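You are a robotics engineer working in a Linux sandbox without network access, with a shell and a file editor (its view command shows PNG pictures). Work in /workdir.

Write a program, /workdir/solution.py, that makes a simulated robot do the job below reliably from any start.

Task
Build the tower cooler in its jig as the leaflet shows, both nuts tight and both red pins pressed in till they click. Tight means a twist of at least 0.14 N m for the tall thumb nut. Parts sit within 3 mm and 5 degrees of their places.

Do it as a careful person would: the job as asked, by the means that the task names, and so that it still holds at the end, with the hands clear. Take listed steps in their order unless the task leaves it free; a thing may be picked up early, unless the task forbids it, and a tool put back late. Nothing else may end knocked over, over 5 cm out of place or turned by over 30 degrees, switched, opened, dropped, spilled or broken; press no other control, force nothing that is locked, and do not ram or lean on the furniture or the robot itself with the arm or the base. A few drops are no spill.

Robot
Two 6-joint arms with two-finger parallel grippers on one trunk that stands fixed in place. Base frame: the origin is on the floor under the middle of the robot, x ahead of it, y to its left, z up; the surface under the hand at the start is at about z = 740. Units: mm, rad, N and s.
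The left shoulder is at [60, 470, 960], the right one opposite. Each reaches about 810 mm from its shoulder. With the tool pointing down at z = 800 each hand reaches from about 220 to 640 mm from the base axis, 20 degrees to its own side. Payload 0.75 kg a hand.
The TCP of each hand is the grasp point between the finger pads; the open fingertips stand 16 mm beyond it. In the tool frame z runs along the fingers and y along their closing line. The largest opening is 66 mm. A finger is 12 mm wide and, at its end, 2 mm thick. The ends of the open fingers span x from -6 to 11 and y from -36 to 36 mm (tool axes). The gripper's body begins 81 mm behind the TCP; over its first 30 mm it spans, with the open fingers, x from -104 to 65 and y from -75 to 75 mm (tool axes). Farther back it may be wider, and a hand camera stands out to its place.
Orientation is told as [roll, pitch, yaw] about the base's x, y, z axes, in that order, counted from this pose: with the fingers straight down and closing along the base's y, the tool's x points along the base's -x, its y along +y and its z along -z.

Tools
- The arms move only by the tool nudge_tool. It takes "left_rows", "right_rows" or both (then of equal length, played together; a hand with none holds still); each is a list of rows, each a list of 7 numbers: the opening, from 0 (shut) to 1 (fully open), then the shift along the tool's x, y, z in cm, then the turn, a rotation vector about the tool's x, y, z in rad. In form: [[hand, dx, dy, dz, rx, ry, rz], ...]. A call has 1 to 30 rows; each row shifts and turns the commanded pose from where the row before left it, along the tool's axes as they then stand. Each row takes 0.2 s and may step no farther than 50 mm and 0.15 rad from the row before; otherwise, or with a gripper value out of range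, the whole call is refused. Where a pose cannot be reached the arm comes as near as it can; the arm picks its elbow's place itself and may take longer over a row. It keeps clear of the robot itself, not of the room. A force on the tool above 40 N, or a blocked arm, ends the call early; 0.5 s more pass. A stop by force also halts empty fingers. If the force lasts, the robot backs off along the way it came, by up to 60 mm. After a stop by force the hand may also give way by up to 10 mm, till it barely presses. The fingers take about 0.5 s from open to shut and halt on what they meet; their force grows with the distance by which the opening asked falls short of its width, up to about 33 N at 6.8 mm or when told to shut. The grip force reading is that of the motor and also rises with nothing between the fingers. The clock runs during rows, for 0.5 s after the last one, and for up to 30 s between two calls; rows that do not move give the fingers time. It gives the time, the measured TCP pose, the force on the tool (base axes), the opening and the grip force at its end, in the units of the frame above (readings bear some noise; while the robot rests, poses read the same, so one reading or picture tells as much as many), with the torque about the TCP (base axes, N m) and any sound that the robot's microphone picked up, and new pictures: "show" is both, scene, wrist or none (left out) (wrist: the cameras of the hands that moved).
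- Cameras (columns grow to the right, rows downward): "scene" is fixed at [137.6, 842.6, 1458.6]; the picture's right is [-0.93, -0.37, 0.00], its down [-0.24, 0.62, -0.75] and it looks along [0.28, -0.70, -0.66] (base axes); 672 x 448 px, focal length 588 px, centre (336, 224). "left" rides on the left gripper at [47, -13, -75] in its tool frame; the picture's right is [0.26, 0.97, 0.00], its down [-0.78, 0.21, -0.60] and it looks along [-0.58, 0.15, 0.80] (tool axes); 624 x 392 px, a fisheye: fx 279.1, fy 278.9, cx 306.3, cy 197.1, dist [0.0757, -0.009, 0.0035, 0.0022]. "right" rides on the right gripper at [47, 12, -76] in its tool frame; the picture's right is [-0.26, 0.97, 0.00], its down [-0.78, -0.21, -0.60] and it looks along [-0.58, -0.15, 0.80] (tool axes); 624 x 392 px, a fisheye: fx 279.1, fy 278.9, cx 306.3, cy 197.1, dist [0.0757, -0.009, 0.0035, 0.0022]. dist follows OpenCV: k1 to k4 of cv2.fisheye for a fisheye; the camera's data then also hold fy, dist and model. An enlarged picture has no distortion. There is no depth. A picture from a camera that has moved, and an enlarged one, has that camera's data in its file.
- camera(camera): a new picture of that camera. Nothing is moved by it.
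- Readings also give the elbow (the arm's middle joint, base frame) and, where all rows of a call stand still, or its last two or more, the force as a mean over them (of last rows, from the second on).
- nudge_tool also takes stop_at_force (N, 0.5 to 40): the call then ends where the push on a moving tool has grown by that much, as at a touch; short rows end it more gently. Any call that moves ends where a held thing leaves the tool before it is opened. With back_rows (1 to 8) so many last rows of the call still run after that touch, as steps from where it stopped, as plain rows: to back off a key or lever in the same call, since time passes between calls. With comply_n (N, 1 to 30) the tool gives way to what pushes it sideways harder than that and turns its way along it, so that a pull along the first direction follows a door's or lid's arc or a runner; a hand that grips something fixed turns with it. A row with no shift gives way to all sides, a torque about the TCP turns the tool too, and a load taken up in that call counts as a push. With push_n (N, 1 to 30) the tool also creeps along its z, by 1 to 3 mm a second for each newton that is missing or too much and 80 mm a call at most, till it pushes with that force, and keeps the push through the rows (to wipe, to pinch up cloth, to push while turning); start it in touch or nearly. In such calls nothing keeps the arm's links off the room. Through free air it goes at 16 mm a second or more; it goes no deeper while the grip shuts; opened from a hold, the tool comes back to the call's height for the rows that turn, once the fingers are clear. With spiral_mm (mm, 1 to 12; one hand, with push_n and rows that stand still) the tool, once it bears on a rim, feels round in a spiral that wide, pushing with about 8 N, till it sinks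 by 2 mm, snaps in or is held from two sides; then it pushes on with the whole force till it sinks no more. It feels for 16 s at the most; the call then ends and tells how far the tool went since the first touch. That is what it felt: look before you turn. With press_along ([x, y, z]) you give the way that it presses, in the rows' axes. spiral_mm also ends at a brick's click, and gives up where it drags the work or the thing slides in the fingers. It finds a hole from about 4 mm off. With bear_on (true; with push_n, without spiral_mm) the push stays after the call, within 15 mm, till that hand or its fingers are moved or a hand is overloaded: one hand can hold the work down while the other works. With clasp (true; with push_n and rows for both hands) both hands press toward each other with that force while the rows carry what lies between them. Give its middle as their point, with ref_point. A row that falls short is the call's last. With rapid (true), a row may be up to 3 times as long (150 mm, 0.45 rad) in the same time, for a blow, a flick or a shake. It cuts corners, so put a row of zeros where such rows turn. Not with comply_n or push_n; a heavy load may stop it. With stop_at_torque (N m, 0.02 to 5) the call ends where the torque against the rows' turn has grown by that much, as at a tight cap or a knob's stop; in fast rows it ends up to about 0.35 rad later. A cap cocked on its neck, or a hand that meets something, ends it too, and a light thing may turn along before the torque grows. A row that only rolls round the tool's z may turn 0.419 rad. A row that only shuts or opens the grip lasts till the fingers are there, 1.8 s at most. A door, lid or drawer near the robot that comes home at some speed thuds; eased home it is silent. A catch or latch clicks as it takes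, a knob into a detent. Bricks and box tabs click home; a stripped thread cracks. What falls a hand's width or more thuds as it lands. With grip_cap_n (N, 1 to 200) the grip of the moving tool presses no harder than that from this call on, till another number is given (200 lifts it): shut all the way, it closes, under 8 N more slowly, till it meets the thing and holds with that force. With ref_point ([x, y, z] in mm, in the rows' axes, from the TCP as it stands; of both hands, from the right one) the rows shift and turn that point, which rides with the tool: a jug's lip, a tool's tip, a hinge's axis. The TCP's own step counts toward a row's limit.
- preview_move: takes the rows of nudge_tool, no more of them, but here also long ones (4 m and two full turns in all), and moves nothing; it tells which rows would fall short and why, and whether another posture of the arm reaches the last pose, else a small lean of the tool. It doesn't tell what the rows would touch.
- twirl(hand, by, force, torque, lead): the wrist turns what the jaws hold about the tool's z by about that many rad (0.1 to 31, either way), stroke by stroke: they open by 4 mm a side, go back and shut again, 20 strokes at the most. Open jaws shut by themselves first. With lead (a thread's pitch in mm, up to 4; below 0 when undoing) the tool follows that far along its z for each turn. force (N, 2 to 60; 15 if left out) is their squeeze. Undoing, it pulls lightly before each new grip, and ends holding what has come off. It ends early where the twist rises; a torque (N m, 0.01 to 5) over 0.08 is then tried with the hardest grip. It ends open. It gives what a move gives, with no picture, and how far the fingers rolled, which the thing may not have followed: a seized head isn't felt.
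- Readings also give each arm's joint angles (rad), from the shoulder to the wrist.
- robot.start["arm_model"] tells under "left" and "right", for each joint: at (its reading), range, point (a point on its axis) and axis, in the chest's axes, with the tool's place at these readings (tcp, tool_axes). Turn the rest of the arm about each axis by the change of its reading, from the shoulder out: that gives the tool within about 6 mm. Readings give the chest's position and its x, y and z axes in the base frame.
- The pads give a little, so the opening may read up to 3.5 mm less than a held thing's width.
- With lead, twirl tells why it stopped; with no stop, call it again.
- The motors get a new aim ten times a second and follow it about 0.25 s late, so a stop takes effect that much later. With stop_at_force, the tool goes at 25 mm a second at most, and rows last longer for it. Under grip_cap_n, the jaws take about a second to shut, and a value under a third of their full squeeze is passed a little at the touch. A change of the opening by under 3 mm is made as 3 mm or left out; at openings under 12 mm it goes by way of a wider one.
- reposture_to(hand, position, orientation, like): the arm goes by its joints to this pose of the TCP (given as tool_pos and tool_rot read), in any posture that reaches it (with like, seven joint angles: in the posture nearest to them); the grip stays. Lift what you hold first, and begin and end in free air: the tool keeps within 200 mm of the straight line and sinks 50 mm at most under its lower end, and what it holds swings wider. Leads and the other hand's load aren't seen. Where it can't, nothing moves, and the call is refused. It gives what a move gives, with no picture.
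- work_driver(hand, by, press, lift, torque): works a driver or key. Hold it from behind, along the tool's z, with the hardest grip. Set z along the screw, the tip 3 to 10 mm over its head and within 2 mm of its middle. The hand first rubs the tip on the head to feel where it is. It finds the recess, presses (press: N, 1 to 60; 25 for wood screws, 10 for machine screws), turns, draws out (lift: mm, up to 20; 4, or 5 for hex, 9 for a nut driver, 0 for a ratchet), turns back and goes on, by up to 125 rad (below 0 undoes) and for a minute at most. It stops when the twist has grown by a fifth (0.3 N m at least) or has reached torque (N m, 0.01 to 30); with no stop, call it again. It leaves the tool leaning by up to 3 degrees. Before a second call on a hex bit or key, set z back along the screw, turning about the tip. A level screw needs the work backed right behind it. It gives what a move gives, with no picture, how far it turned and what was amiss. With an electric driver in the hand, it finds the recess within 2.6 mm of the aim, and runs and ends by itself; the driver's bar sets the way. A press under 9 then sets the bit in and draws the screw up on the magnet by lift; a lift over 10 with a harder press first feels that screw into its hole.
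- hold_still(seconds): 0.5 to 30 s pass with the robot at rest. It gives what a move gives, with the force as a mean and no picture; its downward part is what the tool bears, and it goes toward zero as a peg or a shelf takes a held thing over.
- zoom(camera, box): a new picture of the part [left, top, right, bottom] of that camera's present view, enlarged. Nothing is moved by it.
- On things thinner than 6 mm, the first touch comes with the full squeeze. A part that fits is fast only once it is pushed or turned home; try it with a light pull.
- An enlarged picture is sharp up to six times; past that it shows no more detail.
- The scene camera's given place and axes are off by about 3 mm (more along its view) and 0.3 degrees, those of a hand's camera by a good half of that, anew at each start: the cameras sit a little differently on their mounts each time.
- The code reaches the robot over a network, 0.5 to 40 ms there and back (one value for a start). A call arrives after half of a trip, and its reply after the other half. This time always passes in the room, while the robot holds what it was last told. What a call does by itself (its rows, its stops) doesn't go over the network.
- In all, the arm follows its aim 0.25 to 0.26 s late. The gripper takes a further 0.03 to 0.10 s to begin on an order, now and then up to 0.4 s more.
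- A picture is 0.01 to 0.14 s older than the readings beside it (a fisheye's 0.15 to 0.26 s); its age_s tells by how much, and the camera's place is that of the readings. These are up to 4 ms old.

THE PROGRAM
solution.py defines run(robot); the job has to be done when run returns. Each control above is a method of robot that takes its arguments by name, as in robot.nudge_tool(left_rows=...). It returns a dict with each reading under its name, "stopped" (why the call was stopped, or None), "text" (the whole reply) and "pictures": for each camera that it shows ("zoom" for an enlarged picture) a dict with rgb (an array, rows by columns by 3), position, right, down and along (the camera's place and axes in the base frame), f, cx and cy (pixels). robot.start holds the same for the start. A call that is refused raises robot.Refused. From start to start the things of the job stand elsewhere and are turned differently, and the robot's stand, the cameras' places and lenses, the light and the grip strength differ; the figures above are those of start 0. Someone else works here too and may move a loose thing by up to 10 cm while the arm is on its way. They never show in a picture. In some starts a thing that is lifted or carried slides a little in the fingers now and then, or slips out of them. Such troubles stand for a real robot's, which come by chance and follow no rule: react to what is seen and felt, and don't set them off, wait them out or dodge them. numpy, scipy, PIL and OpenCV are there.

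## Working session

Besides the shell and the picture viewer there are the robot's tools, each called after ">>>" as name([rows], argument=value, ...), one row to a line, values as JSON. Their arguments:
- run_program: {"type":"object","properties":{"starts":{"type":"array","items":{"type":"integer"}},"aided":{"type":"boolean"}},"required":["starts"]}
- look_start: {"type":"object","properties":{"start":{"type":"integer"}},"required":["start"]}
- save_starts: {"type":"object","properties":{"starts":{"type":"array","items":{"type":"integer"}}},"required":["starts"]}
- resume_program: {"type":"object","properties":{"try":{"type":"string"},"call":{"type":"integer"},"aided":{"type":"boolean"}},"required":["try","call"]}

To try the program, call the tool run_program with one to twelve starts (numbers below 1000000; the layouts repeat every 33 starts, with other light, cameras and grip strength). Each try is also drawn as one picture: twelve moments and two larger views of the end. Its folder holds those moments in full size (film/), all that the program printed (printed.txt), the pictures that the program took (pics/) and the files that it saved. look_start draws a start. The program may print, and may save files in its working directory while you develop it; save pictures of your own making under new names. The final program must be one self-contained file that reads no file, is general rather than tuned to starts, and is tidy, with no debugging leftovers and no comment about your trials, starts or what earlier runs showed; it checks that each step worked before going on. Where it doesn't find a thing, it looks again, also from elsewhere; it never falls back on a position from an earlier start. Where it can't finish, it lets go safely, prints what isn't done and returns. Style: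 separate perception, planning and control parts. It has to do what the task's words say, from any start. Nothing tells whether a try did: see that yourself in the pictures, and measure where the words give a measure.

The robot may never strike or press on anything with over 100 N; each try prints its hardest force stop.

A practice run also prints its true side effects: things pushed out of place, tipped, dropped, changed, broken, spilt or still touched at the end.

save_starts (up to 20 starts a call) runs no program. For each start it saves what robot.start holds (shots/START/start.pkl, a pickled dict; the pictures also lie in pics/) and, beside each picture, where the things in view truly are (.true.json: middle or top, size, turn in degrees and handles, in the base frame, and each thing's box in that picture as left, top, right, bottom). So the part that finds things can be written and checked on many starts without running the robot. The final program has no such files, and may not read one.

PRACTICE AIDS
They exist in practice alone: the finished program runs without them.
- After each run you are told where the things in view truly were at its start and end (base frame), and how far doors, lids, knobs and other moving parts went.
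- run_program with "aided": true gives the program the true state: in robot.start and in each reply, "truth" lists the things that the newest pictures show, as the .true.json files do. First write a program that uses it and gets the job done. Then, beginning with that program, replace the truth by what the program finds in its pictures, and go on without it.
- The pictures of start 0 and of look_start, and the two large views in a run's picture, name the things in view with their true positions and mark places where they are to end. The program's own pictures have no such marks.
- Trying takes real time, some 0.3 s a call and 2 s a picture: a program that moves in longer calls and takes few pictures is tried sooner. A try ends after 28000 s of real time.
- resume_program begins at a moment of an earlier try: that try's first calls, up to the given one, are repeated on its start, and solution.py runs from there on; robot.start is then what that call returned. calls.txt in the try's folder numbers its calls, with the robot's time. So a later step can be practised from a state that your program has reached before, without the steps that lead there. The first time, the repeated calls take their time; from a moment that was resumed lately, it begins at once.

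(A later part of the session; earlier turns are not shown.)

```bash
cd /workdir; cat src/c_kinematics.py src/d_edges.py src/e_world.py
```

```text
# =====================================================================================
# Kinematics of one arm
# =====================================================================================

POINTING_DOWN = np.diag([-1.0, 1, -1])


def read_pose(reply, hand):
    R = Rotation.from_euler("xyz", reply[hand + "_tool_rot"]).as_matrix() @ POINTING_DOWN
    return pose(R, reply[hand + "_tool_pos"])


def camera_pose(picture):
    u, _, v = np.linalg.svd(np.array([picture["right"], picture["down"], picture["along"]]).T)
    return pose(u @ v, picture["position"])


class Chain:
    """Shoulder, elbow and a spherical wrist, always in the posture with the elbow up."""

    UPPER, CRANK, FORE, HAND = np.hypot(300, 60), np.arctan2(60, 300), 300.0, 200.0
    REACH = 599.0
    LOW = np.array([-2.9, -1.7, 0.2, -2.7, 0.2, -2.9])
    HIGH = np.array([2.9, 1.2, 2.8, 2.7, 2.08, 2.9])

    def __init__(self, hand):
        self.side = 1 if hand == "right" else -1
        self.shoulder = np.array([60.0, -470.0 * self.side, 960.0])

    def links(self, q):
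        """The forearm's frame, the tool's pose, and each joint's axis and a point on it."""
        s = self.side
        swing = rot_z(s * q[0])
        elbow = self.shoulder + swing @ rot_y(q[1]) @ (60.0, 0, 300.0)
        fore = swing @ rot_y(q[1] + q[2])
        wrist = elbow + self.FORE * fore[:, 2]
        rolled = fore @ rot_z(s * q[3])
        R = rolled @ rot_y(q[4]) @ rot_z(s * q[5])
        axes = [s * UP, swing[:, 1], swing[:, 1], s * fore[:, 2], rolled[:, 1], s * R[:, 2]]
        points = [self.shoulder, self.shoulder, elbow, wrist, wrist, wrist]
        return pose(fore, elbow), pose(R, wrist + self.HAND * R[:, 2]), np.array(axes), np.array(points)

    def pose(self, q):
        return self.links(q)[1]

    def slopes(self, q):
        """The tool's step, in its own axes, for a turn of each joint."""
        _, T, axes, points = self.links(q)
        return np.c_[np.cross(axes, T[:3, 3] - points) @ T[:3, :3], axes @ T[:3, :3]].T

    def span(self, T):
        return np.linalg.norm(T[..., :3, 3] - self.HAND * T[..., :3, 2] - self.shoulder, axis=-1)

    def joints(self, T, reach=605.5):
        """The angles for one pose or an array of them; a wrist beyond the reach is drawn in."""
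        x, y, z = np.moveaxis(T[..., :3, 3] - self.HAND * T[..., :3, 2] - self.shoulder, -1, 0)
        d = np.clip(self.span(T), 50, reach)
        swing = np.arctan2(y, x)
        lift = np.arctan2(np.hypot(x, y), z) - self.CRANK - np.arccos(
            (self.UPPER ** 2 + d * d - self.FORE ** 2) / (2 * self.UPPER * d))
        bend = self.CRANK + np.arccos((d * d - self.UPPER ** 2 - self.FORE ** 2) / (2 * self.UPPER * self.FORE))
        ca, sa, cp, sp = np.cos(swing), np.sin(swing), np.cos(lift + bend), np.sin(lift + bend)
        fore = np.stack([ca * cp, sa * cp, -sp, -sa, ca, 0 * ca, ca * sp, sa * sp, cp], -1)
        M = fore.reshape(*fore.shape[:-1], 3, 3) @ T[..., :3, :3]
        return np.stack([self.side * swing, lift, bend, self.side * np.arctan2(M[..., 1, 2], M[..., 0, 2]),
                         np.arccos(np.clip(M[..., 2, 2], -1, 1)),
                         self.side * np.arctan2(M[..., 2, 1], -M[..., 2, 0])], -1)

    def strain(self, T):
        """How awkward the posture is: 0 when easy, infinite out of reach."""
        q, spare = self.joints(T), self.REACH - self.span(T)
        room = np.minimum(q - self.LOW, self.HIGH - q)
        cost = (np.maximum(1 - room / 0.3, 0) ** 2).sum(-1) * 2 + np.maximum(1 - spare / 30, 0) ** 2 * 2
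        return np.where((room.min(-1) > 0) & (spare > 0), cost + 0.25 * q[..., 3] ** 2, np.inf)


# =====================================================================================
# Perception: fitting shapes to the edges of a picture
# =====================================================================================

class View:
    """A pinhole picture. `at` is where its camera is thought to be, in the base frame."""

    BINS = 8

    def __init__(self, picture, at):
        self.rgb = picture["rgb"]
        self.f, self.centre = picture["f"], np.array([picture["cx"], picture["cy"]]) - 0.5
        self.size = np.array(self.rgb.shape[1::-1])
        self.at = at
        self.screens = []
        self.tone = cv2.GaussianBlur(np.sqrt((self.rgb.astype(np.float32) + 6) / 261), (0, 0), 0.8)
        self._maps = {}

    def pixels(self, points):
        """Where points, given in the camera's axes, show."""
        return points[..., :2] / np.maximum(points[..., 2:], 1.0) * self.f + self.centre

    def project(self, points):
        return self.pixels(carry(inv(self.at), points))

    def inside(self, uv, border=3):
        return ((uv > border) & (uv < self.size - 1 - border)).all(-1)

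    def on_level(self, uv, z):
        """The point at height z that shows at the pixel."""
        ray = np.insert((np.asarray(uv, float) - self.centre) / self.f, 2, 1.0, axis=-1) @ self.at[:3, :3].T
        return self.at[:3, 3] + ray * (z - self.at[2, 3]) / np.minimum(ray[..., 2:], -0.05)

    def edge_maps(self, scale):
        """For each edge direction, how clearly such an edge passes near each coarse pixel."""
        if scale not in self._maps:
            tone = cv2.resize(self.tone, None, fx=1 / scale, fy=1 / scale, interpolation=cv2.INTER_AREA)
            gx, gy = (cv2.Sobel(tone, cv2.CV_32F, *d, scale=1 / 8) for d in ((1, 0), (0, 1)))
            c, s = (gx * gx - gy * gy).sum(2), 2 * (gx * gy).sum(2)
            power = np.hypot(c, s) + 1e-9
            clear = power / (power + 0.035 ** 2)
            maps = []
            for a in np.arange(self.BINS) * 2 * np.pi / self.BINS:
                agree = np.maximum((c * np.float32(np.cos(a)) + s * np.float32(np.sin(a))) / power, 0)
                response = cv2.GaussianBlur(clear * agree ** 3, (0, 0), 0.8)
                maps.append(response - 0.6 * cv2.GaussianBlur(response, (0, 0), 4))
            self._maps[scale] = np.array(maps)
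        return self._maps[scale]


def edge_samples(view, shape, T, others=(), count=500, pitch=3.0):
    """Points on the shape's visible outline (its own axes), their pixels and the edge normals.

    T is the shape's pose in the camera's axes; `others` lists (shape, pose, margin) in those axes."""
    eye = inv(T)[:3, 3]
    pieces = shape.outline(eye)
    ends = carry(T, pieces)
    length = np.linalg.norm(np.diff(view.pixels(ends), axis=1)[:, 0], axis=1)
    length = np.minimum(length, 1500) * (ends[..., 2].min(1) > 15)
    total = np.cumsum(length)
    marks = np.arange(0.5, total[-1], max(pitch, total[-1] / (3 * count)))
    index = np.searchsorted(total, marks)
    t = 1 - (total[index] - marks) / length[index]
    along = pieces[index, 1] - pieces[index, 0]
    points = pieces[index, 0] + t[:, None] * along
    seen = carry(T, points)
    uv = view.pixels(seen)
    keep = np.flatnonzero(view.inside(uv))
    keep = keep[~shape.hides(eye, points[keep])]
    for other, U, margin in (*view.screens, *others):
        if len(keep):
            back = inv(U)
            keep = keep[~other.hides(back[:3, 3], carry(back, seen[keep]), margin)]
    if len(keep) > count:
        keep = keep[np.linspace(0, len(keep) - 1, count).astype(int)]
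    tangent = unit(view.pixels(carry(T, points[keep] + 0.01 * unit(along[keep]))) - uv[keep])
    return points[keep], uv[keep], tangent[:, ::-1] * (1, -1), (index[keep], t[keep])


def edge_peaks(view, uv, normals, reach, most=4):
    """The offsets and strengths of the clearest edges across each sample."""
    offsets = np.arange(-reach - 2, reach + 3, dtype=float)
    profile = 0
    for side in (-1.3, 0, 1.3):
        at = (uv + side * normals[:, ::-1] * (1, -1))[:, None] + offsets[:, None] * normals[:, None]
        profile = profile + cv2.remap(view.tone, at.astype(np.float32), None, cv2.INTER_LINEAR,
                                      borderMode=cv2.BORDER_REPLICATE)
    slope = np.linalg.norm(profile[:, 2:] - profile[:, :-2], axis=2) / 6
    before, here, after = slope[:, :-2], slope[:, 1:-1], slope[:, 2:]
    strength = np.where((here > before) & (here >= after), here, 0)
    place = offsets[2:-2] + np.clip(0.5 * (before - after) / np.minimum(before - 2 * here + after, -1e-6), -.5, .5)
    best = np.argsort(-strength, axis=1)[:, :most]
    strength = np.take_along_axis(strength, best, 1) ** 2
    return np.take_along_axis(place, best, 1), strength / (strength + 0.02 ** 2)


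def edge_slopes(view, T, points, normals):
    """How far each sample moves across its edge for a small step of the shape."""
    seen = carry(T, points)
    g = np.c_[normals, -(normals * seen[:, :2]).sum(1) / seen[:, 2]] * view.f / seen[:, 2:] @ T[:3, :3]
    return np.c_[g, np.cross(points, g)]


class Fit:
    """A fitted pose in the camera's axes, what the picture tells of it, and how well it matches."""

    def __init__(self, T, info=None, score=0.0, samples=0):
        self.T, self.score, self.samples = T, score, samples
        self.info = np.zeros((6, 6)) if info is None else info


def fit_edges(view, shape, T, doubt, others=(), reach=8, prior=None):
    """Move the shape from T, within the covariance `doubt`, till its outline lies on the picture's edges."""
    prior = T if prior is None else prior
    pull = np.linalg.inv(doubt)
    for window in [r for r in (24, 12, 6) if r < 1.5 * reach] + [3]:
        points, uv, normals, _ = edge_samples(view, shape, T, others)
        if len(points) < 12:
            return Fit(T)
        place, strength = edge_peaks(view, uv, normals, window + 1)
        for sigma in window * np.array([0.6, 0.45, 0.33, 0.25, 0.25]):
            moved = ((view.pixels(carry(T, points)) - uv) * normals).sum(1)
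            miss = place - moved[:, None]
            weight = strength * np.exp(-0.5 * (miss / sigma) ** 2)
            share = weight / (weight.sum(1, keepdims=True) + 0.15)
            J = edge_slopes(view, T, points, normals)
            trust = min(1.0, 60 / len(points)) / max(sigma, 0.75) ** 2
            info = J.T @ (J * share.sum(1)[:, None]) * trust
            push = J.T @ (share * miss).sum(1) * trust
            T = T @ step(np.linalg.solve(info + pull, push - pull @ gap(prior, T)))
    return Fit(T, info, float((strength * np.exp(-0.5 * (miss / 1.1) ** 2)).max(1).mean()), len(points))


def slide_match(view, uv, normals, reach, scale):
    """The best shift of the samples within reach (pixels) on the coarse edge maps, and its score."""
    maps = view.edge_maps(scale)
    r = int(np.ceil(reach / scale))
    bins = np.round(np.arctan2(normals[:, 1], normals[:, 0]) * view.BINS / np.pi).astype(int) % view.BINS
    xy = np.round((uv + 0.5) / scale - 0.5).astype(int)
    lo, hi = xy.min(0) - r, xy.max(0) + r + 1
    size = np.array(maps.shape[:0:-1])
    a, b = np.maximum(lo, 0), np.minimum(hi, size)
    patch = np.zeros((view.BINS, *(hi - lo)[::-1]), np.float32)
    patch[:, a[1] - lo[1]:b[1] - lo[1], a[0] - lo[0]:b[0] - lo[0]] = maps[:, a[1]:b[1], a[0]:b[0]]
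    windows = np.lib.stride_tricks.sliding_window_view(patch, (2 * r + 1, 2 * r + 1), (1, 2))
    total = windows[bins, xy[:, 1] - lo[1] - r, xy[:, 0] - lo[0] - r].mean(0)
    row, col = np.unravel_index(total.argmax(), total.shape)
    return np.array([col - r, row - r]) * scale, float(total[row, col])


def seek(view, shape, T, doubt, others=()):
    """Find the shape anywhere within the covariance about T: coarsely first, if that is wide."""
    points, uv, normals, _ = edge_samples(view, shape, T, others, 200)
    if len(points) < 12:
        return Fit(T)
    J = edge_slopes(view, T, points, normals)
    reach = min(3 * np.sqrt(np.percentile(np.einsum("ij,jk,ik->i", J, doubt, J), 90)), 200)
    start = T
    if reach > 8:
        slide, _ = slide_match(view, uv, normals, reach, 2 if reach < 30 else 4)
        weight = 20 / len(points)
        start = T @ step(np.linalg.solve(weight * J.T @ J + np.linalg.inv(doubt), weight * J.T @ (normals @ slide)))
    return fit_edges(view, shape, start, doubt, others, min(reach, 12), T)


# =====================================================================================
# Perception: a Kalman filter over the arms' errors and the things' poses
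# =====================================================================================

class Angles:
    """Errors of the six joints' readings."""

    def __init__(self):
        self.value = np.zeros(6)

    def correct(self, change):
        self.value = self.value + change


class Frame:
    def __init__(self, T):
        self.T = T

    def correct(self, change):
        self.T = self.T @ step(change)


class Thing(Frame):
    """Its pose is told in the base frame, or in that of its parent: a hand or a fixture."""

    def __init__(self, kind, T):
        super().__init__(T)
        self.kind, self.shape, self.parent = kind, kind.shape, None

    def where(self):
        return self.T if self.parent is None else self.parent.where() @ self.T

    def middle(self):
        return carry(self.where(), self.shape.middle)


class Hand:
    """What is known of one hand: its readings, their errors, its camera's mount and its load."""

    OFFSET = np.diag(rad([0.7, 0.5, 0.5, 3.0, 3.0, 3.0]) ** 2)
    SLOP = np.diag(rad([0.06, 0.06, 0.08, 0.25, 0.25, 0.25]) ** 2)
    MOUNT = spread(1.5, 0.2)

    def __init__(self, name, start):
        self.name, self.chain, self.lens = name, Chain(name), start["pictures"][name]
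        self.given_mount = inv(read_pose(start, name)) @ camera_pose(self.lens)
        self.offset, self.slop, self.mount = Angles(), Angles(), Frame(self.given_mount)
        self.read(start)
        self.slop_at, self.load = self.reading, None

    def read(self, reply):
        self.reading = self.chain.joints(read_pose(reply, self.name))
        self.width = reply[self.name + "_width"]

    def error(self):
        return self.offset.value + self.slop.value

    def joints(self):
        return self.reading + self.error()

    def where(self):
        return self.chain.pose(self.joints())


def on_table(T, shift_mm, turn_deg, loose=0.15):
    """The covariance of a thing at T that may slide and turn on the table."""
    axes = np.kron(np.eye(2), T[:3, :3].T)
    return axes @ np.diag(np.r_[shift_mm, shift_mm, loose, rad([loose, loose, turn_deg])] ** 2) @ axes.T


class World:
    """All that is known of the scene, with one covariance for all of it."""

    MISFIT = spread(0.2, 0.2)

    def __init__(self, start):
        self.unknowns, self.P, self.things = [], np.zeros((0, 0)), []
        self.hands = [Hand(name, start) for name in ("left", "right")]
        for hand in self.hands:
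            for unknown, doubt in ((hand.offset, hand.OFFSET), (hand.slop, hand.SLOP), (hand.mount, hand.MOUNT)):
                self.renew(unknown, doubt)

    def renew(self, unknown, doubt):
        """Forget what ties the unknown to all others, and give it this covariance."""
        if unknown not in self.unknowns:
            unknown.slot = slice(len(self.P), len(self.P) + 6)
            self.unknowns.append(unknown)
            self.P = np.pad(self.P, (0, 6))
        self.P[unknown.slot] = self.P[:, unknown.slot] = 0
        self.loosen(unknown, doubt)

    def loosen(self, unknown, doubt):
        self.P[unknown.slot, unknown.slot] += doubt

    def put(self, thing, T, doubt, parent=None):
        if thing not in self.things:
            self.things.append(thing)
        for hand in self.hands:
            hand.load = thing if hand is parent else None if hand.load is thing else hand.load
        thing.T, thing.parent = T, parent
        self.renew(thing, doubt)
        return thing

    def forget(self, thing):
        self.put(thing, thing.where(), np.zeros((6, 6)))
        self.things.remove(thing)

    def all(self, kind):
        return [thing for thing in self.things if thing.kind is kind]

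    def moved(self, hand, reading):
        """The part of a hand's error that hangs on its posture fades as the arm moves."""
        keep = np.exp(-np.abs(reading - hand.slop_at).max() / 0.8)
        slot, hand.slop_at = hand.slop.slot, reading
        hand.slop.value = hand.slop.value * keep
        self.P[slot] *= keep
        self.P[:, slot] *= keep
        self.loosen(hand.slop, (1 - keep ** 2) * hand.SLOP)

    def update(self, model, seen, gain):
        """Take in a pose. `model` gives its expected value and slopes; `gain` is what it tells."""
        total = np.zeros(len(self.P))
        for _ in range(3):
            expected, H = model()
            S = H @ self.P @ H.T + self.MISFIT
            K = np.linalg.solve(S, H @ self.P).T
            change = K @ (gap(expected, seen) + H @ total) - total
            for unknown in self.unknowns:
                if change[unknown.slot].any():
                    unknown.correct(change[unknown.slot])
            total += change
        self.P -= K @ (S - np.linalg.inv(gain + np.linalg.inv(S))) @ K.T
        self.P = (self.P + self.P.T) / 2

    def aim_view(self, view):
        """Bring the view's camera pose up to date."""
        self.moved(view.hand, view.reading)
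        view.at = view.hand.chain.pose(view.reading + view.hand.error()) @ view.hand.mount.T

    def camera_slopes(self, view, T, held=False):
        hand, H = view.hand, np.zeros((6, len(self.P)))
        H[:, hand.mount.slot] = -adjoint(inv(T))
        if not held:
            slopes = hand.chain.slopes(view.reading + hand.error())
            H[:, hand.offset.slot] = H[:, hand.slop.slot] = -adjoint(inv(hand.mount.T @ T)) @ slopes
        return H

    def expect(self, view, thing):
        """The thing's pose in the view's axes, and its slopes over the unknowns."""
        self.aim_view(view)
        held = thing.parent is view.hand
        T = inv(view.hand.mount.T) @ thing.T if held else inv(view.at) @ thing.where()
        H = self.camera_slopes(view, T, held)
        H[:, thing.slot] = np.eye(6)
        if isinstance(thing.parent, Thing):
            H[:, thing.parent.slot] = adjoint(inv(thing.T))
        return T, H

    def camera_doubt(self, view, T):
        """What the hand's errors alone add to the covariance of a pose T in the view's axes."""
        H = self.camera_slopes(view, T)
        return H @ self.P @ H.T + self.MISFIT

    def in_front(self, view, shape, T, apart=()):
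        """The things that may hide part of the shape, in the view's axes."""
        middle, found = carry(T, shape.middle), []
        for thing in self.things:
            if thing in apart or (isinstance(thing.parent, Hand) and thing.parent is not view.hand):
                continue
            U = inv(view.hand.mount.T) @ thing.T if thing.parent is view.hand else inv(view.at) @ thing.where()
            other = carry(U, thing.shape.middle)
            along = np.clip(other @ middle / (middle @ middle), 0, 1)
            if norm(other - along * middle) < thing.shape.radius + along * shape.radius:
                found.append((thing.shape, U, 0.5 if thing.parent is view.hand else -0.3))
        return found

    def match(self, view, thing, shape=None, apart=(), start=None):
        """Fit the thing to the view within what the filter allows; nothing is taken in."""
        shape = shape or thing.shape
        T, H = self.expect(view, thing)
        doubt, others = H @ self.P @ H.T + self.MISFIT, self.in_front(view, shape, T, (thing, *apart))
        return seek(view, shape, T, doubt, others) if start is None else fit_edges(view, shape, start, doubt, others, 6, T)

    def accept(self, view, thing, fit):
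        self.update(lambda: self.expect(view, thing), fit.T, fit.info)

    def observe(self, view, thing, least=0.35, **how):
        """Fit the thing, and take the fit in if it matches well enough."""
        fit = self.match(view, thing, **how)
        if fit.score >= least:
            self.accept(view, thing, fit)
        return fit
```

```bash
cd /workdir; cat src/e_x_find.py
```

```text
# =====================================================================================
# Perception: finding things whose place is not known
# =====================================================================================

class Colours:
    """Sorts a view's pixels by comparing them with the blue of the bare table."""

    def __init__(self, view):
        r, g, b = np.moveaxis(np.log(cv2.GaussianBlur(view.rgb.astype(np.float32), (0, 0), 1.1) + 10), 2, 0)
        blue, green = b - r, g - r
        bluish = (green > 0.25 * blue) & (green < 0.9 * blue + 0.03)
        likely = bluish & (blue > 0.17) & (b > np.log(70))
        hue, light = (np.median(blue[likely]), np.median(b[likely])) if likely.mean() > 0.02 else (0.45, np.log(160))
        self.light = np.maximum(r, b) - light
        self.warmth = -blue
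        self.red = (green < -0.45) & (b - g > 0.4 * green)
        self.tab = (blue > hue + 0.4) & (b - g > 0.36) & (self.light > -0.9)
        self.bare = bluish & (blue > 0.36 * hue) & (self.light > -1.25) & ~self.tab
        self.dark = (self.light < -0.3) & ~self.bare
        self.glare = r > np.log(255)
        self.white = 0.03 + 0.35 * (0.5 - hue)

    def suit(self, kind, at):
        """Whether the pixels have the colours of this kind of thing."""
        red, dark, warm = self.red[at].mean(), self.dark[at].mean(), (self.warmth[at] > self.white + 0.25).mean()
        if kind is PIN:
            return red > 0.35
        if kind is FAN:
            return dark > 0.2 and self.tab[at].mean() > 0.015
        if kind in (RACK, BLOCK, COVER):
            return dark > 0.35 and warm < (0.7 if kind is RACK else 0.4)
        if kind is COPPER_PACK:
            return warm > 0.5 and dark < 0.8
        if kind in (BASE, PIPE):
            return warm > 0.1 or self.glare[at].mean() > 0.3
        if kind is ALUMINIUM_PACK:
            return warm < 0.03 and dark < 0.4 and (self.warmth[at] > self.white + 0.1).mean() < 0.1
        return red < 0.2 and warm < 0.2 and dark < 0.6


def silhouette(view, shape, T, grow=0, mask=None):
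    """The pixels that the shape covers; T is its pose in the camera's axes."""
    mask = np.zeros(view.rgb.shape[:2], np.uint8) if mask is None else mask
    for corners in shape.hulls:
        seen = carry(T, corners)
        if seen[:, 2].max() > 5:
            outline = cv2.convexHull(np.clip(view.pixels(seen), -2e4, 2e4).round().astype(np.int32))
            cv2.fillConvexPoly(mask, outline, 1)
            if grow:
                cv2.polylines(mask, [outline], True, 1, 2 * grow)
    return mask


def swell(mask, pixels):
    return cv2.dilate(mask, cv2.getStructuringElement(cv2.MORPH_ELLIPSE, (2 * pixels + 1,) * 2))


class Finder:
    """Explains what is not bare table in a view by the shapes of the things that are missing."""

    def __init__(self, world, view):
        self.world, self.view, self.colours = world, view, Colours(view)
        self.fingers = np.zeros(view.rgb.shape[:2], np.uint8)
        for shape, T, _ in view.screens:
            silhouette(view, shape, T, 8, self.fingers)
        bare = cv2.morphologyEx(self.colours.bare.astype(np.uint8) & ~self.fingers, cv2.MORPH_OPEN, np.ones((9, 9)))
        _, labels, stats, _ = cv2.connectedComponentsWithStats(bare)
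        self.open_table = bare & (stats[labels, cv2.CC_STAT_AREA] > 4000)
        self.table, self.tried = np.zeros_like(bare), []
        if self.open_table.any():
            cv2.fillConvexPoly(self.table, cv2.convexHull(cv2.findNonZero(self.open_table)), 1)

    def explained(self, apart=None):
        mask = self.fingers.copy()
        for thing in self.world.things:
            if thing is not apart and (thing.parent is self.view.hand or not isinstance(thing.parent, Hand)):
                silhouette(self.view, thing.shape, self.world.expect(self.view, thing)[0], 4, mask)
        return mask

    def blobs(self, known):
        """Each unexplained patch: its pixels, its middle and the square of its width in mm."""
        view = self.view
        rest = (~self.colours.bare & (known == 0) & (self.table > 0)).astype(np.uint8)
        rest = cv2.morphologyEx(rest, cv2.MORPH_OPEN, np.ones((4, 4)))
        count, labels = cv2.connectedComponents(swell(rest, 3))
        found = []
        for label in range(1, count):
            uv = np.argwhere((labels == label) & (rest > 0))[:, ::-1]
            ray = np.r_[(uv.mean(0) - view.centre) / view.f, 1]
            away = norm(view.on_level(uv.mean(0), TABLE + 10) - view.at[:3, 3])
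            area = len(uv) * (away / view.f) ** 2 / norm(ray) ** 3
            if area > 60 and away < 800:
                found.append((uv, area))
        return sorted(found, key=lambda blob: -blob[1])

    def judge(self, kind, T, fit, known):
        """How well a fit does by its edges, by what it covers and by what lies around it."""
        view, colours = self.view, self.colours
        inside = silhouette(view, kind.shape, T)
        shown = (inside > 0) & (known == 0)
        if shown.sum() < max(0.5 * inside.sum(), 30) or view.inside(view.pixels(carry(T, kind.shape.cloud))).mean() < 0.8:
            return 0.0
        around = (swell(inside, 8) > swell(inside, 3)) & (known == 0) & (self.table > 0)
        filled = 1 - colours.bare[shown].mean()
        alone = colours.bare[around].mean() if around.any() else 0.0
        if not colours.suit(kind, shown):
            return 0.0
        return fit.score * min(1.0, filled / 0.7) ** 2 * min(1.0, 0.6 + 0.5 * alone)

    def slid(self, shape, rest, spot, yaw, reach):
        """Slide the shape, turned by yaw, over the table; `reach` counts in the shape's radii."""
        view = self.view
        size = shape.radius * view.f / max(carry(inv(view.at), spot)[2], 50)
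        W = pose(rot_z(yaw), spot - rot_z(yaw) @ carry(rest, shape.middle)) @ rest
        _, at, normals, _ = edge_samples(view, shape, inv(view.at) @ W, count=90)
        if len(at) < 12:
            return -1.0, spot, yaw, W
        slide, score = slide_match(view, at, normals, np.clip(reach * size, 6, 140), 2 if size < 45 else 4 if size < 120 else 8)
        moved = view.on_level(view.project(spot) + slide, spot[2])
        return score, moved, yaw, shift(*(moved - spot)) @ W

    def guesses(self, kind, rest, uv):
        """The most promising poses of the kind on the patch."""
        shape, upright = kind.shape, abs(rest[2, 2]) > 0.99
        turns = 1 if kind.round and upright else 24 // len(kind.twins) if upright else 24
        points = self.view.on_level(uv[::7], TABLE + carry(rest, shape.middle)[2])
        spot = (np.percentile(points, 10, axis=0) + np.percentile(points, 90, axis=0)) / 2
        reach = max(0.45, 0.5 * np.ptp(points, axis=0).max() / shape.radius - 0.5)
        coarse = [self.slid(shape, rest, spot, rad(15) * k, reach) for k in range(turns)]
        fine = [max((self.slid(shape, rest, at, yaw + rad(more), 0.15) for more in (-5, 0, 5)), key=lambda g: g[0])
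                for _, at, yaw, _ in sorted(coarse, key=lambda g: -g[0])[:4]]
        fine.sort(key=lambda g: -g[0])
        return [W for score, _, _, W in fine[:3] if score > max(0.75 * fine[0][0], 0)]

    def best_on(self, uv, area, kinds, known, fallen):
        """The best explanation of a patch: its merit, the kind, its guessed pose and the fit."""
        view, best = self.view, (0.0, None, None, None)
        patch = np.zeros(known.shape, bool)
        patch[uv[:, 1], uv[:, 0]] = True
        for kind in kinds:
            if not 0.12 < area / kind.shape.radius ** 2 < 8:
                continue
            for rest in kind.rests if fallen else kind.rests[:1]:
                for W in self.guesses(kind, rest, uv):
                    T = inv(view.at) @ W
                    doubt = self.world.camera_doubt(view, T) + on_table(W, 4, 8)
                    others = self.world.in_front(view, kind.shape, T)
                    fit = fit_edges(view, kind.shape, T, doubt, others, max(6, 0.15 * kind.shape.radius * view.f / T[2, 3]))
                    merit = self.judge(kind, fit.T, fit, known)
                    covered = silhouette(view, kind.shape, fit.T, 3)[patch].mean()
                    merit *= min(1.0, 0.45 + 0.7 * covered)
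                    if merit > best[0]:
                        best = merit, kind, W, fit
        return best

    def search(self, wanted, fallen=False):
        """Go through the patches not yet tried, the largest first, and yield the best match of each."""
        while wanted():
            self.world.aim_view(self.view)
            known = self.explained()
            fresh = [(uv, area) for uv, area in self.blobs(known) if not any(
                norm(uv.mean(0) - at) < 6 and 0.8 < area / size < 1.25 and set(wanted()) <= kinds
                for at, size, kinds in self.tried)]
            if not fresh:
                return
            uv, area = fresh[0]
            self.tried.append((uv.mean(0), area, set(wanted())))
            merit, kind, W, fit = self.best_on(uv, area, wanted(), known, fallen)
            if kind and merit > 0.15: debug('blob', uv.mean(0).round(), round(area), kind, round(merit, 2), round(fit.score, 2), W[:2, 3].round())
            if merit > (0.5 if kind in (JIG, *PLATES) else 0.33):
                yield merit, kind, W, fit

    def bareness(self, shape, W, apart=None):
        """How much of what the shape would cover shows bare table; None if too little of it would show."""
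        self.world.aim_view(self.view)
        T = inv(self.view.at) @ W
        seen = carry(T, shape.cloud[::5])
        if seen[:, 2].min() < 30 or self.view.inside(self.view.pixels(seen)).mean() < 0.7:
            return None
        inside = silhouette(self.view, shape, T) > 0
        shown = inside & (self.explained(apart) == 0)
        return self.colours.bare[shown].mean() if shown.sum() > max(0.5 * inside.sum(), 30) else None

    def rejoin(self, thing):
        """Find a known thing that a badly known camera shows far from where it is expected."""
        world, view = self.world, self.view
        world.things.remove(thing)
        fit = next((fit for *_, fit in self.search(lambda: [thing.kind])), None)
        world.things.append(thing)
        if fit:
            expected = world.expect(view, thing)[0]
            start = min((fit.T @ twin for twin in thing.kind.twins), key=lambda T: norm(gap(expected, T)[3:]))
            world.accept(view, thing, world.match(view, thing, start=start))
        return fit is not None


def add_missing(world, finders, kinds, fallen=False):
    """Add the missing things of these kinds: clear matches at once, then the best of the doubtful ones."""
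    def wanted():
        return [kind for kind in kinds if len(world.all(kind)) < kind.count]

    def add(finder, kind, W, fit):
        thing = world.put(Thing(kind, W), W, on_table(W, 50, 30))
        world.accept(finder.view, thing, fit)
        if kind is RACK:
            for x in RACK_PLACES:
                world.put(Thing(PIPE, pose()), shift(x, 0, 4), spread((0.7, 0.4, 0.2), (0.4, 1.2, 1.0)), thing)
        for other in finders:
            if other is not finder and other.bareness(kind.shape, thing.T, thing) is not None:
                world.observe(other.view, thing, 0.5)

    def stands(finder, kind, W):
        if kind not in wanted() or finder.bareness(kind.shape, W) is None:
            return False
        return all((other.bareness(kind.shape, W) or 0) < 0.8 for other in finders)

    doubtful = []
    while True:
        for finder in finders:
            for merit, *match in finder.search(wanted, fallen):
                if merit > 0.6:
                    add(finder, *match)
                else:
                    doubtful.append((merit, finder, *match))
        doubtful.sort(key=lambda entry: entry[0])
        while doubtful and not stands(*doubtful[-1][1:4]):
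            doubtful.pop()
        if not doubtful:
            return
        add(*doubtful.pop()[1:])


class TableMap:
    """A chart of where the bare table has been seen, and where something else."""

    CELL, CORNER, SIZE = 5.0, np.array([100.0, -900.0]), (190, 360)

    def __init__(self):
        self.bare, self.seen = np.zeros(self.SIZE, bool), np.zeros(self.SIZE, bool)
        self.points = np.dstack([*(np.indices(self.SIZE) * self.CELL + self.CORNER[:, None, None]), np.full(self.SIZE, TABLE)])

    def add(self, finder):
        view = finder.view
        seen = carry(inv(view.at), self.points)
        uv = view.pixels(seen)
        shown = view.inside(uv) & (seen[..., 2] > 50) & (view.at[2, 3] - TABLE > 0.5 * np.linalg.norm(seen, axis=2))
        col, row = uv[shown].round().astype(int).T
        self.bare[shown] |= finder.open_table[row, col] > 0
        self.seen[shown] |= finder.fingers[row, col] == 0

    def inland(self):
        """For each cell, how far it lies inside the table's rim."""
        top = np.zeros(self.SIZE, np.uint8)
        bare = cv2.morphologyEx(self.bare.astype(np.uint8), cv2.MORPH_OPEN, np.ones((7, 7)))
        if bare.any():
            cv2.fillConvexPoly(top, cv2.convexHull(cv2.findNonZero(bare)), 1)
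        return cv2.distanceTransform(top, cv2.DIST_L2, 3) * self.CELL

    def leaflet(self):
        """The pose of a wide board's foot, with bare table before and beside it, or None."""
        chart = (self.bare * 1.0 - (self.seen & ~self.bare)).astype(np.float32)
        x, y = np.indices((61, 121)) * self.CELL - np.array([150.0, 300.0])[:, None, None]
        best = 0.0, None
        for yaw in rad(np.arange(-30, 31, 1.5)):
            behind, beside = x * np.cos(yaw) + y * np.sin(yaw), np.abs(y * np.cos(yaw) - x * np.sin(yaw))
            board = (behind > 0) & (behind < 50) & (beside < 211)
            mask = (((behind > -30) & (behind < 25) & (beside < 250) & ~board) * 1.0 - board).astype(np.float32)
            score = cv2.filter2D(chart, -1, mask, borderType=cv2.BORDER_CONSTANT) / np.abs(mask).sum()
            cell = np.unravel_index(score.argmax(), self.SIZE)
            if score[cell] > best[0]:
                best = score[cell], pose(rot_z(yaw), self.points[cell])
        debug('leaflet', best[0])
        return best[1] if best[0] > 0.7 else None
```

```bash
cd /workdir; cat src/f_plan.py src/g_arm.py
```

```text
# =====================================================================================
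# Planning: room, viewpoints, routes and grips
# =====================================================================================

class Mishap(Exception):
    """A step went otherwise than planned; it may work when tried again."""


TRUNK = Shape().box((60, 125), 400, (TABLE, 960)).done(15)


def lean_of(T):
    return np.arccos(np.clip(-T[..., 2, 2], -1, 1))


class Room:
    """The space that the things leave free as they stand now, above the given floor."""

    def __init__(self, world, apart=(), floor=TABLE):
        self.clouds = [TRUNK.cloud] + [carry(thing.where(), thing.shape.cloud) for thing in world.things
                                       if thing not in apart and not isinstance(thing.parent, Hand)]
        self.lows, self.highs = (np.array([limit(cloud, 0) for cloud in self.clouds]) for limit in (np.min, np.max))
        self.floor = floor

    def distance(self, shape, W, limit, floor_spare=0.0):
        corners = carry(W, shape.corners)
        low, high = corners.min(0), corners.max(0)
        least = min(limit, low[2] - self.floor + floor_spare)
        for index in np.flatnonzero((self.lows < high + limit).all(1) & (self.highs > low - limit).all(1)):
            cloud = self.clouds[index]
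            cloud = cloud[((cloud > low - limit) & (cloud < high + limit)).all(1)]
            if len(cloud) and least > -3:
                least = min(least, shape.distance(carry(inv(W), cloud), max(least, 0.1)))
        return least

    def clearance(self, chain, q, opening, limit=8.0, load=None):
        """The room round the arm; the farther a link is from the fingers, the more it needs."""
        forearm, T, _, _ = chain.links(q)
        bodies = [(shape, T @ U, 0.0, 3.0) for shape, U in fingers_at(opening)]
        bodies += [(PALM, T, 2.0, 0.0), (FOREARM, forearm, 10.0, 0.0)]
        if load is not None:
            bodies.append((load.shape, T @ load.T, 0.0, 0.0))
        for shape, W, spare, floor_spare in bodies:
            limit = min(limit, self.distance(shape, W, limit + spare, floor_spare) - spare)
            if limit < -2:
                break
        return limit


def viewpoint(room, hand, point, distance, unlike=()):
    """Joint angles at which the camera looks down on the point, otherwise than from the given tool poses."""
    chain, eye, slant = hand.chain, hand.mount.T[:3, 3], rad(14)
    back = np.arctan2(*(chain.shoulder - point)[1::-1])
    ways = [(0.0, 0.0)] + list(itertools.product(rad([14, 27, 40, 52]), back + rad([0, 45, -45, 100, -100, 180])))
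    turns = np.array([rot_z(side) @ rot_y(tilt) @ rot_z(roll) @ POINTING_DOWN @ rot_y(slant)
                      for tilt, side in ways for roll in rad(np.arange(0, 360, 24))])
    poses = np.array([pose(R, point - R @ (eye + distance * rot_y(-slant)[:, 2])) for R in turns])
    angles, rays = chain.joints(poses), turns @ rot_y(-slant)[:, 2]
    cost = chain.strain(poses) + (np.arccos(np.clip(-rays[:, 2], -1, 1)) / 0.4) ** 2
    cost += 0.4 * np.abs(angles - hand.joints()).max(1)
    for T in unlike:
        cost += 3 * np.exp(np.einsum("ijk,jk->i", turns, T[:3, :3]) - 3)
        cost += 2 * np.exp(-(np.linalg.norm(rays - T[:3, :3] @ rot_y(-slant)[:, 2], axis=1) / 0.25) ** 2)
    for index in np.argsort(cost)[:60]:
        if np.isfinite(cost[index]) and room.clearance(chain, angles[index], FULL_OPENING, 25) > 20:
            return angles[index]
    return None


def between(chain, a, b, pitch=12.0):
    """Joint angles from a to b, b included, in small steps of the tool."""
    travel = norm(chain.pose(a)[:3, 3] - chain.pose(b)[:3, 3]) + 150 * np.abs(b - a).max()
    return list(np.linspace(a, b, int(travel / pitch) + 2)[1:])


def straight(chain, A, B, pitch=5.0):
    """Joint angles along the tool's straight line from A to B, B included."""
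    change = gap(A, B)
    count = int((norm(change[:3]) + 150 * norm(change[3:])) / pitch) + 1
    return list(chain.joints(np.array([A @ step(change * t) for t in np.arange(1, count + 1) / count]), 602))


def route(room, hand, start, end, opening):
    """The lowest way between two postures that keeps clear of everything."""
    chain = hand.chain
    A, B = chain.pose(start), chain.pose(end)
    if norm(A[:3, 3] - B[:3, 3]) < 1 and np.abs(start - end).max() < 0.01:
        return [end]
    roomy = 14.0
    ends = [room.clearance(chain, q, opening, roomy, hand.load) for q in (start, end)]

    def free(path):
        tools = np.array([chain.pose(q)[:3, 3] for q in [start] + path])
        run = np.cumsum(np.linalg.norm(np.diff(tools, axis=0), axis=1) + 60 * np.abs(np.diff([start] + path, axis=0)).max(1))
        need = np.minimum(roomy, np.minimum(ends[0] + 0.08 * run, ends[1] + 0.08 * (run[-1] - run)) - 1.5)
        order = np.argsort(np.arange(len(path)) * 0.618 % 1)
        return all(room.clearance(chain, path[i], opening, max(need[i], 0) + 0.5, hand.load) >= need[i] for i in order)

    def rise(T, level, backwards):
        way = -T[:3, 2] if backwards else UP
        return shift(*(way * max(level - T[2, 3], 0) / max(way[2], 0.5))) @ T

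    lowest = min(A[2, 3], B[2, 3])
    for level, backwards in itertools.product(lowest + np.array([0, 25, 55, 90, 130, 175, 230, 300]), (False, True)):
        up, down = (straight(chain, T, rise(T, level, backwards), 10) for T in (A, B))
        path = up + between(chain, up[-1], down[-1]) + down[-2::-1] + [end]
        if free(path):
            return path
    raise Mishap(f"no free way for the {hand.name} hand")


class Holds:
    """What it costs one hand to hold a kind of part at each of some poses, by each of its grips.

    The tool has to get to the given heights over the pose and `back` behind it. Reach is
    weighed at once; room is checked only for the holds that come into question."""

    def __init__(self, room, hand, kind, poses, heights, back, gap_mm, lean_weight, grips=None):
        self.room, self.hand, self.heights, self.back, self.gap = room, hand, heights, back, gap_mm
        self.grips = kind.grips if grips is None else grips
        self.parts = np.array(poses)[:, None] @ kind.twins
        self.tools = self.parts[:, None] @ np.array([grip.T for grip in self.grips])[:, None]
        lean = lean_of(self.tools)
        self.cost = np.where(lean < rad(80), lean_weight * lean ** 2, np.inf)
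        self.cost += np.max([hand.chain.strain(T) for T in self.stations(self.tools)], axis=0)
        self.checked = np.zeros(self.cost.shape, bool)

    def stations(self, T):
        return [shift(z=h) @ T for h in self.heights] + ([T @ shift(z=-self.back)] if self.back else [])

    def best(self):
        """The least cost for each pose and grip."""
        return self.cost.min(2)

    def choice(self, place, grip):
        return place, grip, int(self.cost[place, grip].argmin())

    def confirm(self, place, grip):
        """Whether the best twin's cost already counts its room; if not, it does from now on."""
        index, chain = self.choice(place, grip), self.hand.chain
        if self.checked[index]:
            return True
        room, opening = 5.0, min(self.grips[grip].width + 2 * self.gap, FULL_OPENING)
        for T in self.stations(self.tools[index]):
            room = min(room, self.room.clearance(chain, chain.joints(T), opening, room)) if room > 0.8 else room
        self.cost[index] += ((5 - room) / 2.5) ** 2 if room > 0.8 else np.inf
        self.checked[index] = True
        return False


class Transfer:
    """One hand's move of a part from one of the `take` poses to one of the `put` poses, in one grip."""

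    def __init__(self, take, put):
        self.take, self.put, self.hand = take, put, take.hand
        self.liking = np.array([grip.cost for grip in take.grips])

    def costs(self):
        """The cost for each pair of poses and each grip."""
        return self.take.best()[:, None] + self.put.best()[None] + self.liking

    def confirm(self, source, target, grip):
        return self.take.confirm(source, grip) and self.put.confirm(target, grip)

    def plan(self, source, target, grip, cost):
        _, _, twin = index = self.take.choice(source, grip)
        part = self.take.parts[source, 0]
        chosen = self.take.grips[grip]
        return Move(self.hand, source, Grip(inv(part) @ self.take.tools[index], chosen.width, chosen.cost),
                    self.put.parts[target, 0], cost)


class Move:
    """Which hand takes which of the candidates in which grip, and where it puts it."""

    def __init__(self, hand, source, grip, target, cost):
        self.hand, self.source, self.grip, self.target, self.cost = hand, source, grip, target, cost


def cheapest(transfers):
    """The best single move of any of the hands, or None."""
    while True:
        costs = np.array([transfer.costs() for transfer in transfers])
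        which, *index = np.unravel_index(costs.argmin(), costs.shape)
        if not np.isfinite(costs.min()):
            return None
        if transfers[which].confirm(*index):
            return transfers[which].plan(*index, float(costs.min()))


def cheapest_relay(firsts, seconds):
    """The first of the best two moves that meet at a pose on the table, or None."""
    while True:
        there = np.array([transfer.costs() for transfer in firsts])
        onward = np.array([transfer.costs() for transfer in seconds])
        total = there.min((0, 1, 3)) + onward.min((0, 2, 3))
        spot = int(total.argmin())
        if not np.isfinite(total[spot]):
            return None
        one, source, grip = np.unravel_index(there[:, :, spot].argmin(), there[:, :, spot].shape)
        two, target, regrip = np.unravel_index(onward[:, spot].argmin(), onward[:, spot].shape)
        if firsts[one].confirm(source, spot, grip) and seconds[two].confirm(spot, target, regrip):
            return firsts[one].plan(source, spot, grip, float(total[spot]))


class Planner:
    """Chooses how to get a part to its seat."""

    BACK_OFF, PICK_GAP, RELEASE_GAP = 55.0, 5.0, 3.0

    def __init__(self, world, table):
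        self.world, self.table = world, table

    def taking(self, room, hand, kind, poses, lift=30.0):
        return Holds(room, hand, kind, poses, (0, lift), self.BACK_OFF, self.PICK_GAP, 2.0)

    def seating(self, room, hand, seat, target, grips=None):
        heights = seat.short, (seat.short + seat.entry) / 2, seat.entry + 25
        return Holds(room, hand, seat.kind, [target], heights, 0, self.RELEASE_GAP, 4.0, grips)

    def laying(self, room, hand, kind, poses, grips=None):
        return Holds(room, hand, kind, poses, (0, 30), 0, self.PICK_GAP, 2.0, grips)

    def free_spots(self, room, kind, near, count=5):
        """Points on the table with room for the kind, about the given point and apart from each other."""
        table, taken = self.table, np.ones(self.table.SIZE, np.uint8)
        for cloud in room.clouds:
            cells = np.clip(((cloud[:, :2] - table.CORNER) / table.CELL).round().astype(int), 0, np.array(table.SIZE) - 1)
            taken[cells[:, 0], cells[:, 1]] = 0
        free = cv2.distanceTransform(cv2.erode(taken, np.ones((3, 3))), cv2.DIST_L2, 5) * table.CELL + table.CELL
        spare = np.minimum(free, table.inland() - 10) - kind.shape.radius
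        cost = np.linalg.norm(table.points[..., :2] - near[:2], axis=2) + 4 * np.maximum(30 - spare, 0)
        cost[spare < 4] = np.inf
        spots = []
        while len(spots) < count and np.isfinite(cost.min()):
            spots.append(table.points[np.unravel_index(cost.argmin(), cost.shape)])
            cost[np.linalg.norm(table.points - spots[-1], axis=2) < 60] = np.inf
        return spots

    def resting_poses(self, room, kind, near):
        """The kind's usual rest at some free spots, turned every way."""
        rest = kind.rests[0]
        middle = carry(rest, kind.shape.middle) * (1, 1, 0)
        yaws = rad(np.arange(0, 360 / (len(kind.twins) if rest[2, 2] > 0.99 else 1), 22.5))
        return [pose(rot_z(yaw), spot - rot_z(yaw) @ middle) @ rest
                for spot in self.free_spots(room, kind, near) for yaw in yaws]

    def moves(self, thing, seat, target):
        """The best direct move of the thing to its seat, and a function for the best way by a relay."""
        world, kind = self.world, thing.kind
        room = Room(world, [thing])
        lift = 45.0 if thing.parent else 30.0
        takes = [self.taking(room, hand, kind, [thing.where()], lift) for hand in world.hands]
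        seats = [self.seating(room, hand, seat, target) for hand in world.hands]

        def by_relay():
            reaching = [take.hand for take in takes if np.isfinite(take.cost).any()]
            near = np.array([310.0, 0]) if len(reaching) != 1 else np.array([310.0, -40.0 * reaching[0].chain.side])
            poses = self.resting_poses(room, kind, near)
            return poses and cheapest_relay(
                [Transfer(take, self.laying(room, take.hand, kind, poses)) for take in takes],
                [Transfer(self.taking(room, put.hand, kind, poses), put) for put in seats])

        return cheapest([Transfer(*pair) for pair in zip(takes, seats)]), by_relay


# =====================================================================================
# Control: moving one arm and taking its pictures
# =====================================================================================

class Slipped(Mishap):
    """The part has left the fingers."""


class Arm:
    """Drives one hand by rows.

    A soft joint trails its command by an amount that hangs on the way it last moved, its
    `heading`. That amount is added to every command; `trim` learns what the model lacks."""

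    def __init__(self, robot, world, hand):
        self.robot, self.world, self.hand, self.chain, self.name = robot, world, hand, hand.chain, hand.name
        self.opening, self.reply = FULL_OPENING, robot.start
        self.goal = self.turning_point = self.command = hand.reading
        self.heading, self.trim = np.ones(6), np.zeros((2, 6))
        self.parked = False

    def take(self, reply):
        self.reply = reply
        for hand in self.world.hands:
            hand.read(reply)
        self.world.moved(self.hand, self.hand.reading)
        return reply

    def trailing(self, reading):
        _, T, axes, points = self.chain.links(reading)
        weight = 1.6 + (points[2] - points[1] + T[:3, 3] - points[3]) @ np.cross(axes[1], UP) / 208
        back, ahead = rad([[-0.12, -weight, -0.6, -0.1, -0.2, -0.15], [0.12, -0.12 * weight, -0.1, 0.1, 0.12, 0.15]]) + self.trim
        return np.where(self.heading > 0, ahead, back)

    def command_for(self, reading):
        """The command that brings the joints on from the last goal to these readings."""
        travel = (reading - self.turning_point) * self.heading
        self.heading = np.where(travel < -rad(0.06), -self.heading, self.heading)
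        self.turning_point = np.where((travel > 0) | (travel < -rad(0.06)), reading, self.turning_point)
        self.trim *= np.exp(-np.abs(reading - self.goal) * (3, 0.7, 1.5, 3, 3, 3))
        self.goal = reading
        return reading + self.trailing(reading)

    def reposture(self, reading):
        """Go by the joints to these readings; that also makes the commanded pose known again."""
        command = self.command_for(reading)
        T = self.chain.pose(command)
        turn = Rotation.from_matrix(T[:3, :3] @ POINTING_DOWN).as_euler("xyz")
        self.take(self.robot.reposture_to(hand=self.name, position=T[:3, 3].tolist(), orientation=turn.tolist(),
                                          like=np.insert(command, 2, 0).tolist()))
        self.command = command

    def rows_to(self, commands):
        """Rows through the commands, split where a step would be too long."""
        rows, aim = [], self.chain.pose(self.command)
        for self.command in commands:
            start, end = aim, self.chain.pose(self.command)
            change = gap(start, end)
            parts = int(max(norm(change[:3]) / 49, norm(change[3:]) / 0.148)) + 1
            for part in range(1, parts + 1):
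                row, aim = gap(aim, start @ step(change * part / parts)), start @ step(change * part / parts)
                rows.append([self.opening / FULL_OPENING, *(row[:3] / 10).tolist(), *row[3:].tolist()])
        return rows

    def send(self, commands, **options):
        """Play the commands. A stop that was not asked for, or a lost load, is a mishap."""
        rows, held = self.rows_to(commands), self.hand.width
        for first in range(0, len(rows), 30):
            reply = self.take(self.robot.nudge_tool(**{self.name + "_rows": rows[first:first + 30]}, **options))
            if reply["stopped"] or options:
                debug("stopped", reply["stopped"], options)
                self.reposture(self.hand.reading)
            if self.hand.load and self.opening == 0 and self.hand.width < min(held, self.gripped) - 2.5:
                raise Slipped(f"the {self.hand.load.kind} slipped out of the {self.name} hand")
            if reply["stopped"] and not options:
                raise Mishap(f"the {self.name} arm was stopped: {reply['stopped']}")
        return reply

    def follow(self, path, speed=200.0, rest=0):
        """Move along true joint angles at this speed (mm/s), more slowly near both ends."""
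        self.parked = False
        path = np.array([self.goal] + [q - self.hand.error() for q in path])
        tools = [self.chain.pose(q) for q in path]
        steps = [gap(A, B) for A, B in zip(tools, tools[1:])]
        run = np.r_[0, np.cumsum([max(norm(s[:3]), 300 * norm(s[3:])) + 1e-6 for s in steps])]
        pace = np.minimum(0.2 * speed, 14 + 0.6 * np.minimum(run, run[-1] - run))
        time = np.r_[0, np.cumsum(np.diff(run) * 2 / (pace[1:] + pace[:-1]))]
        marks = np.linspace(0, time[-1], int(time[-1] + 0.8) + 1 + (time[-1] < 0.2))[1:]
        commands = [self.command_for(np.array([np.interp(mark, time, joint) for joint in path.T])) for mark in marks]
        return self.send(commands + commands[-1:] * rest)

    def planned(self):
        """The true joint angles that the arm was last sent to."""
        return self.goal + self.hand.error()

    def line(self, T, speed=100.0, rest=0):
        return self.follow(straight(self.chain, self.chain.pose(self.planned()), T), speed, rest)

    def travel(self, room, q, rest=1):
        opening = self.hand.width if self.hand.load else max(self.opening, self.hand.width)
        return self.follow(route(room, self.hand, self.planned(), q, opening), 200.0, rest)

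    def settle(self, T, within, turn=1.0, slack=2.0, point=(0, 0, FINGER_TIP), tries=6):
        """In free air, bring a point of the tool to within so many mm of its place, `slack` in height."""
        hand = self.hand
        for _ in range(tries):
            miss = carry(hand.where(), point) - carry(T, point)
            tilt = np.degrees(norm(gap(T, hand.where())[3:]))
            debug("settle", miss, round(tilt, 2))
            if norm(miss[:2]) < within and abs(miss[2]) < slack and tilt < turn:
                return True
            side = (self.heading > 0).astype(int), np.arange(6)
            self.trim[side] += 0.8 * (self.command - hand.reading - self.trailing(hand.reading))
            goal = self.chain.joints(shift(z=np.clip(miss[2], -0.6 * slack, 0.6 * slack)) @ T) - hand.error()
            turned = (goal - hand.reading) * self.heading < -rad([0.03, 0.15, 0.1, 0.08, 0.08, 0.15])
            self.heading = np.where(turned, -self.heading, self.heading)
            self.goal = self.turning_point = goal
            self.send([goal + self.trailing(goal)])
        return False

    def set_opening(self, opening, rows=1):
        self.opening = float(np.clip(opening, 0, FULL_OPENING))
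        self.send([self.command] * rows)
        self.gripped = self.hand.width

    def look(self, point, radius):
        """An enlarged picture of what lies within the radius of the point."""
        hand, lens = self.hand, self.hand.lens
        seen = carry(inv(hand.where() @ hand.mount.T), point)
        depth = max(seen[2], 0.4 * norm(seen))
        half = float(np.clip(radius * norm(seen) / depth ** 2, 0.17, 0.9))
        rays = np.clip(seen[:2] / depth, half - 2, 2 - half) + half * np.array([[-1, 0], [1, 0], [0, -0.3], [0, 0.3]])
        K = np.array([[lens["f"], 0, lens["cx"]], [0, lens["fy"], lens["cy"]], [0, 0, 1.0]])
        uv = cv2.fisheye.distortPoints(rays[None], K, np.array(lens["dist"], float))[0]
        height, width = lens["rgb"].shape[:2]
        top = float(np.clip(uv[2, 1], 0, height - 12))
        box = [max(uv[0, 0], 0.0), top, min(uv[1, 0], width), np.clip(uv[3, 1], top + 12, height)]
        picture = self.robot.zoom(camera=self.name, box=[float(v) for v in box])["pictures"]["zoom"]
        view = View(picture, None)
        view.hand, view.reading = hand, self.chain.joints(camera_pose(picture) @ inv(hand.given_mount))
        view.screens = [(shape, inv(hand.mount.T) @ T, 2.0) for shape, T in fingers_at(hand.width)]
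        hand.reading = view.reading
        self.world.aim_view(view)
        return view
```

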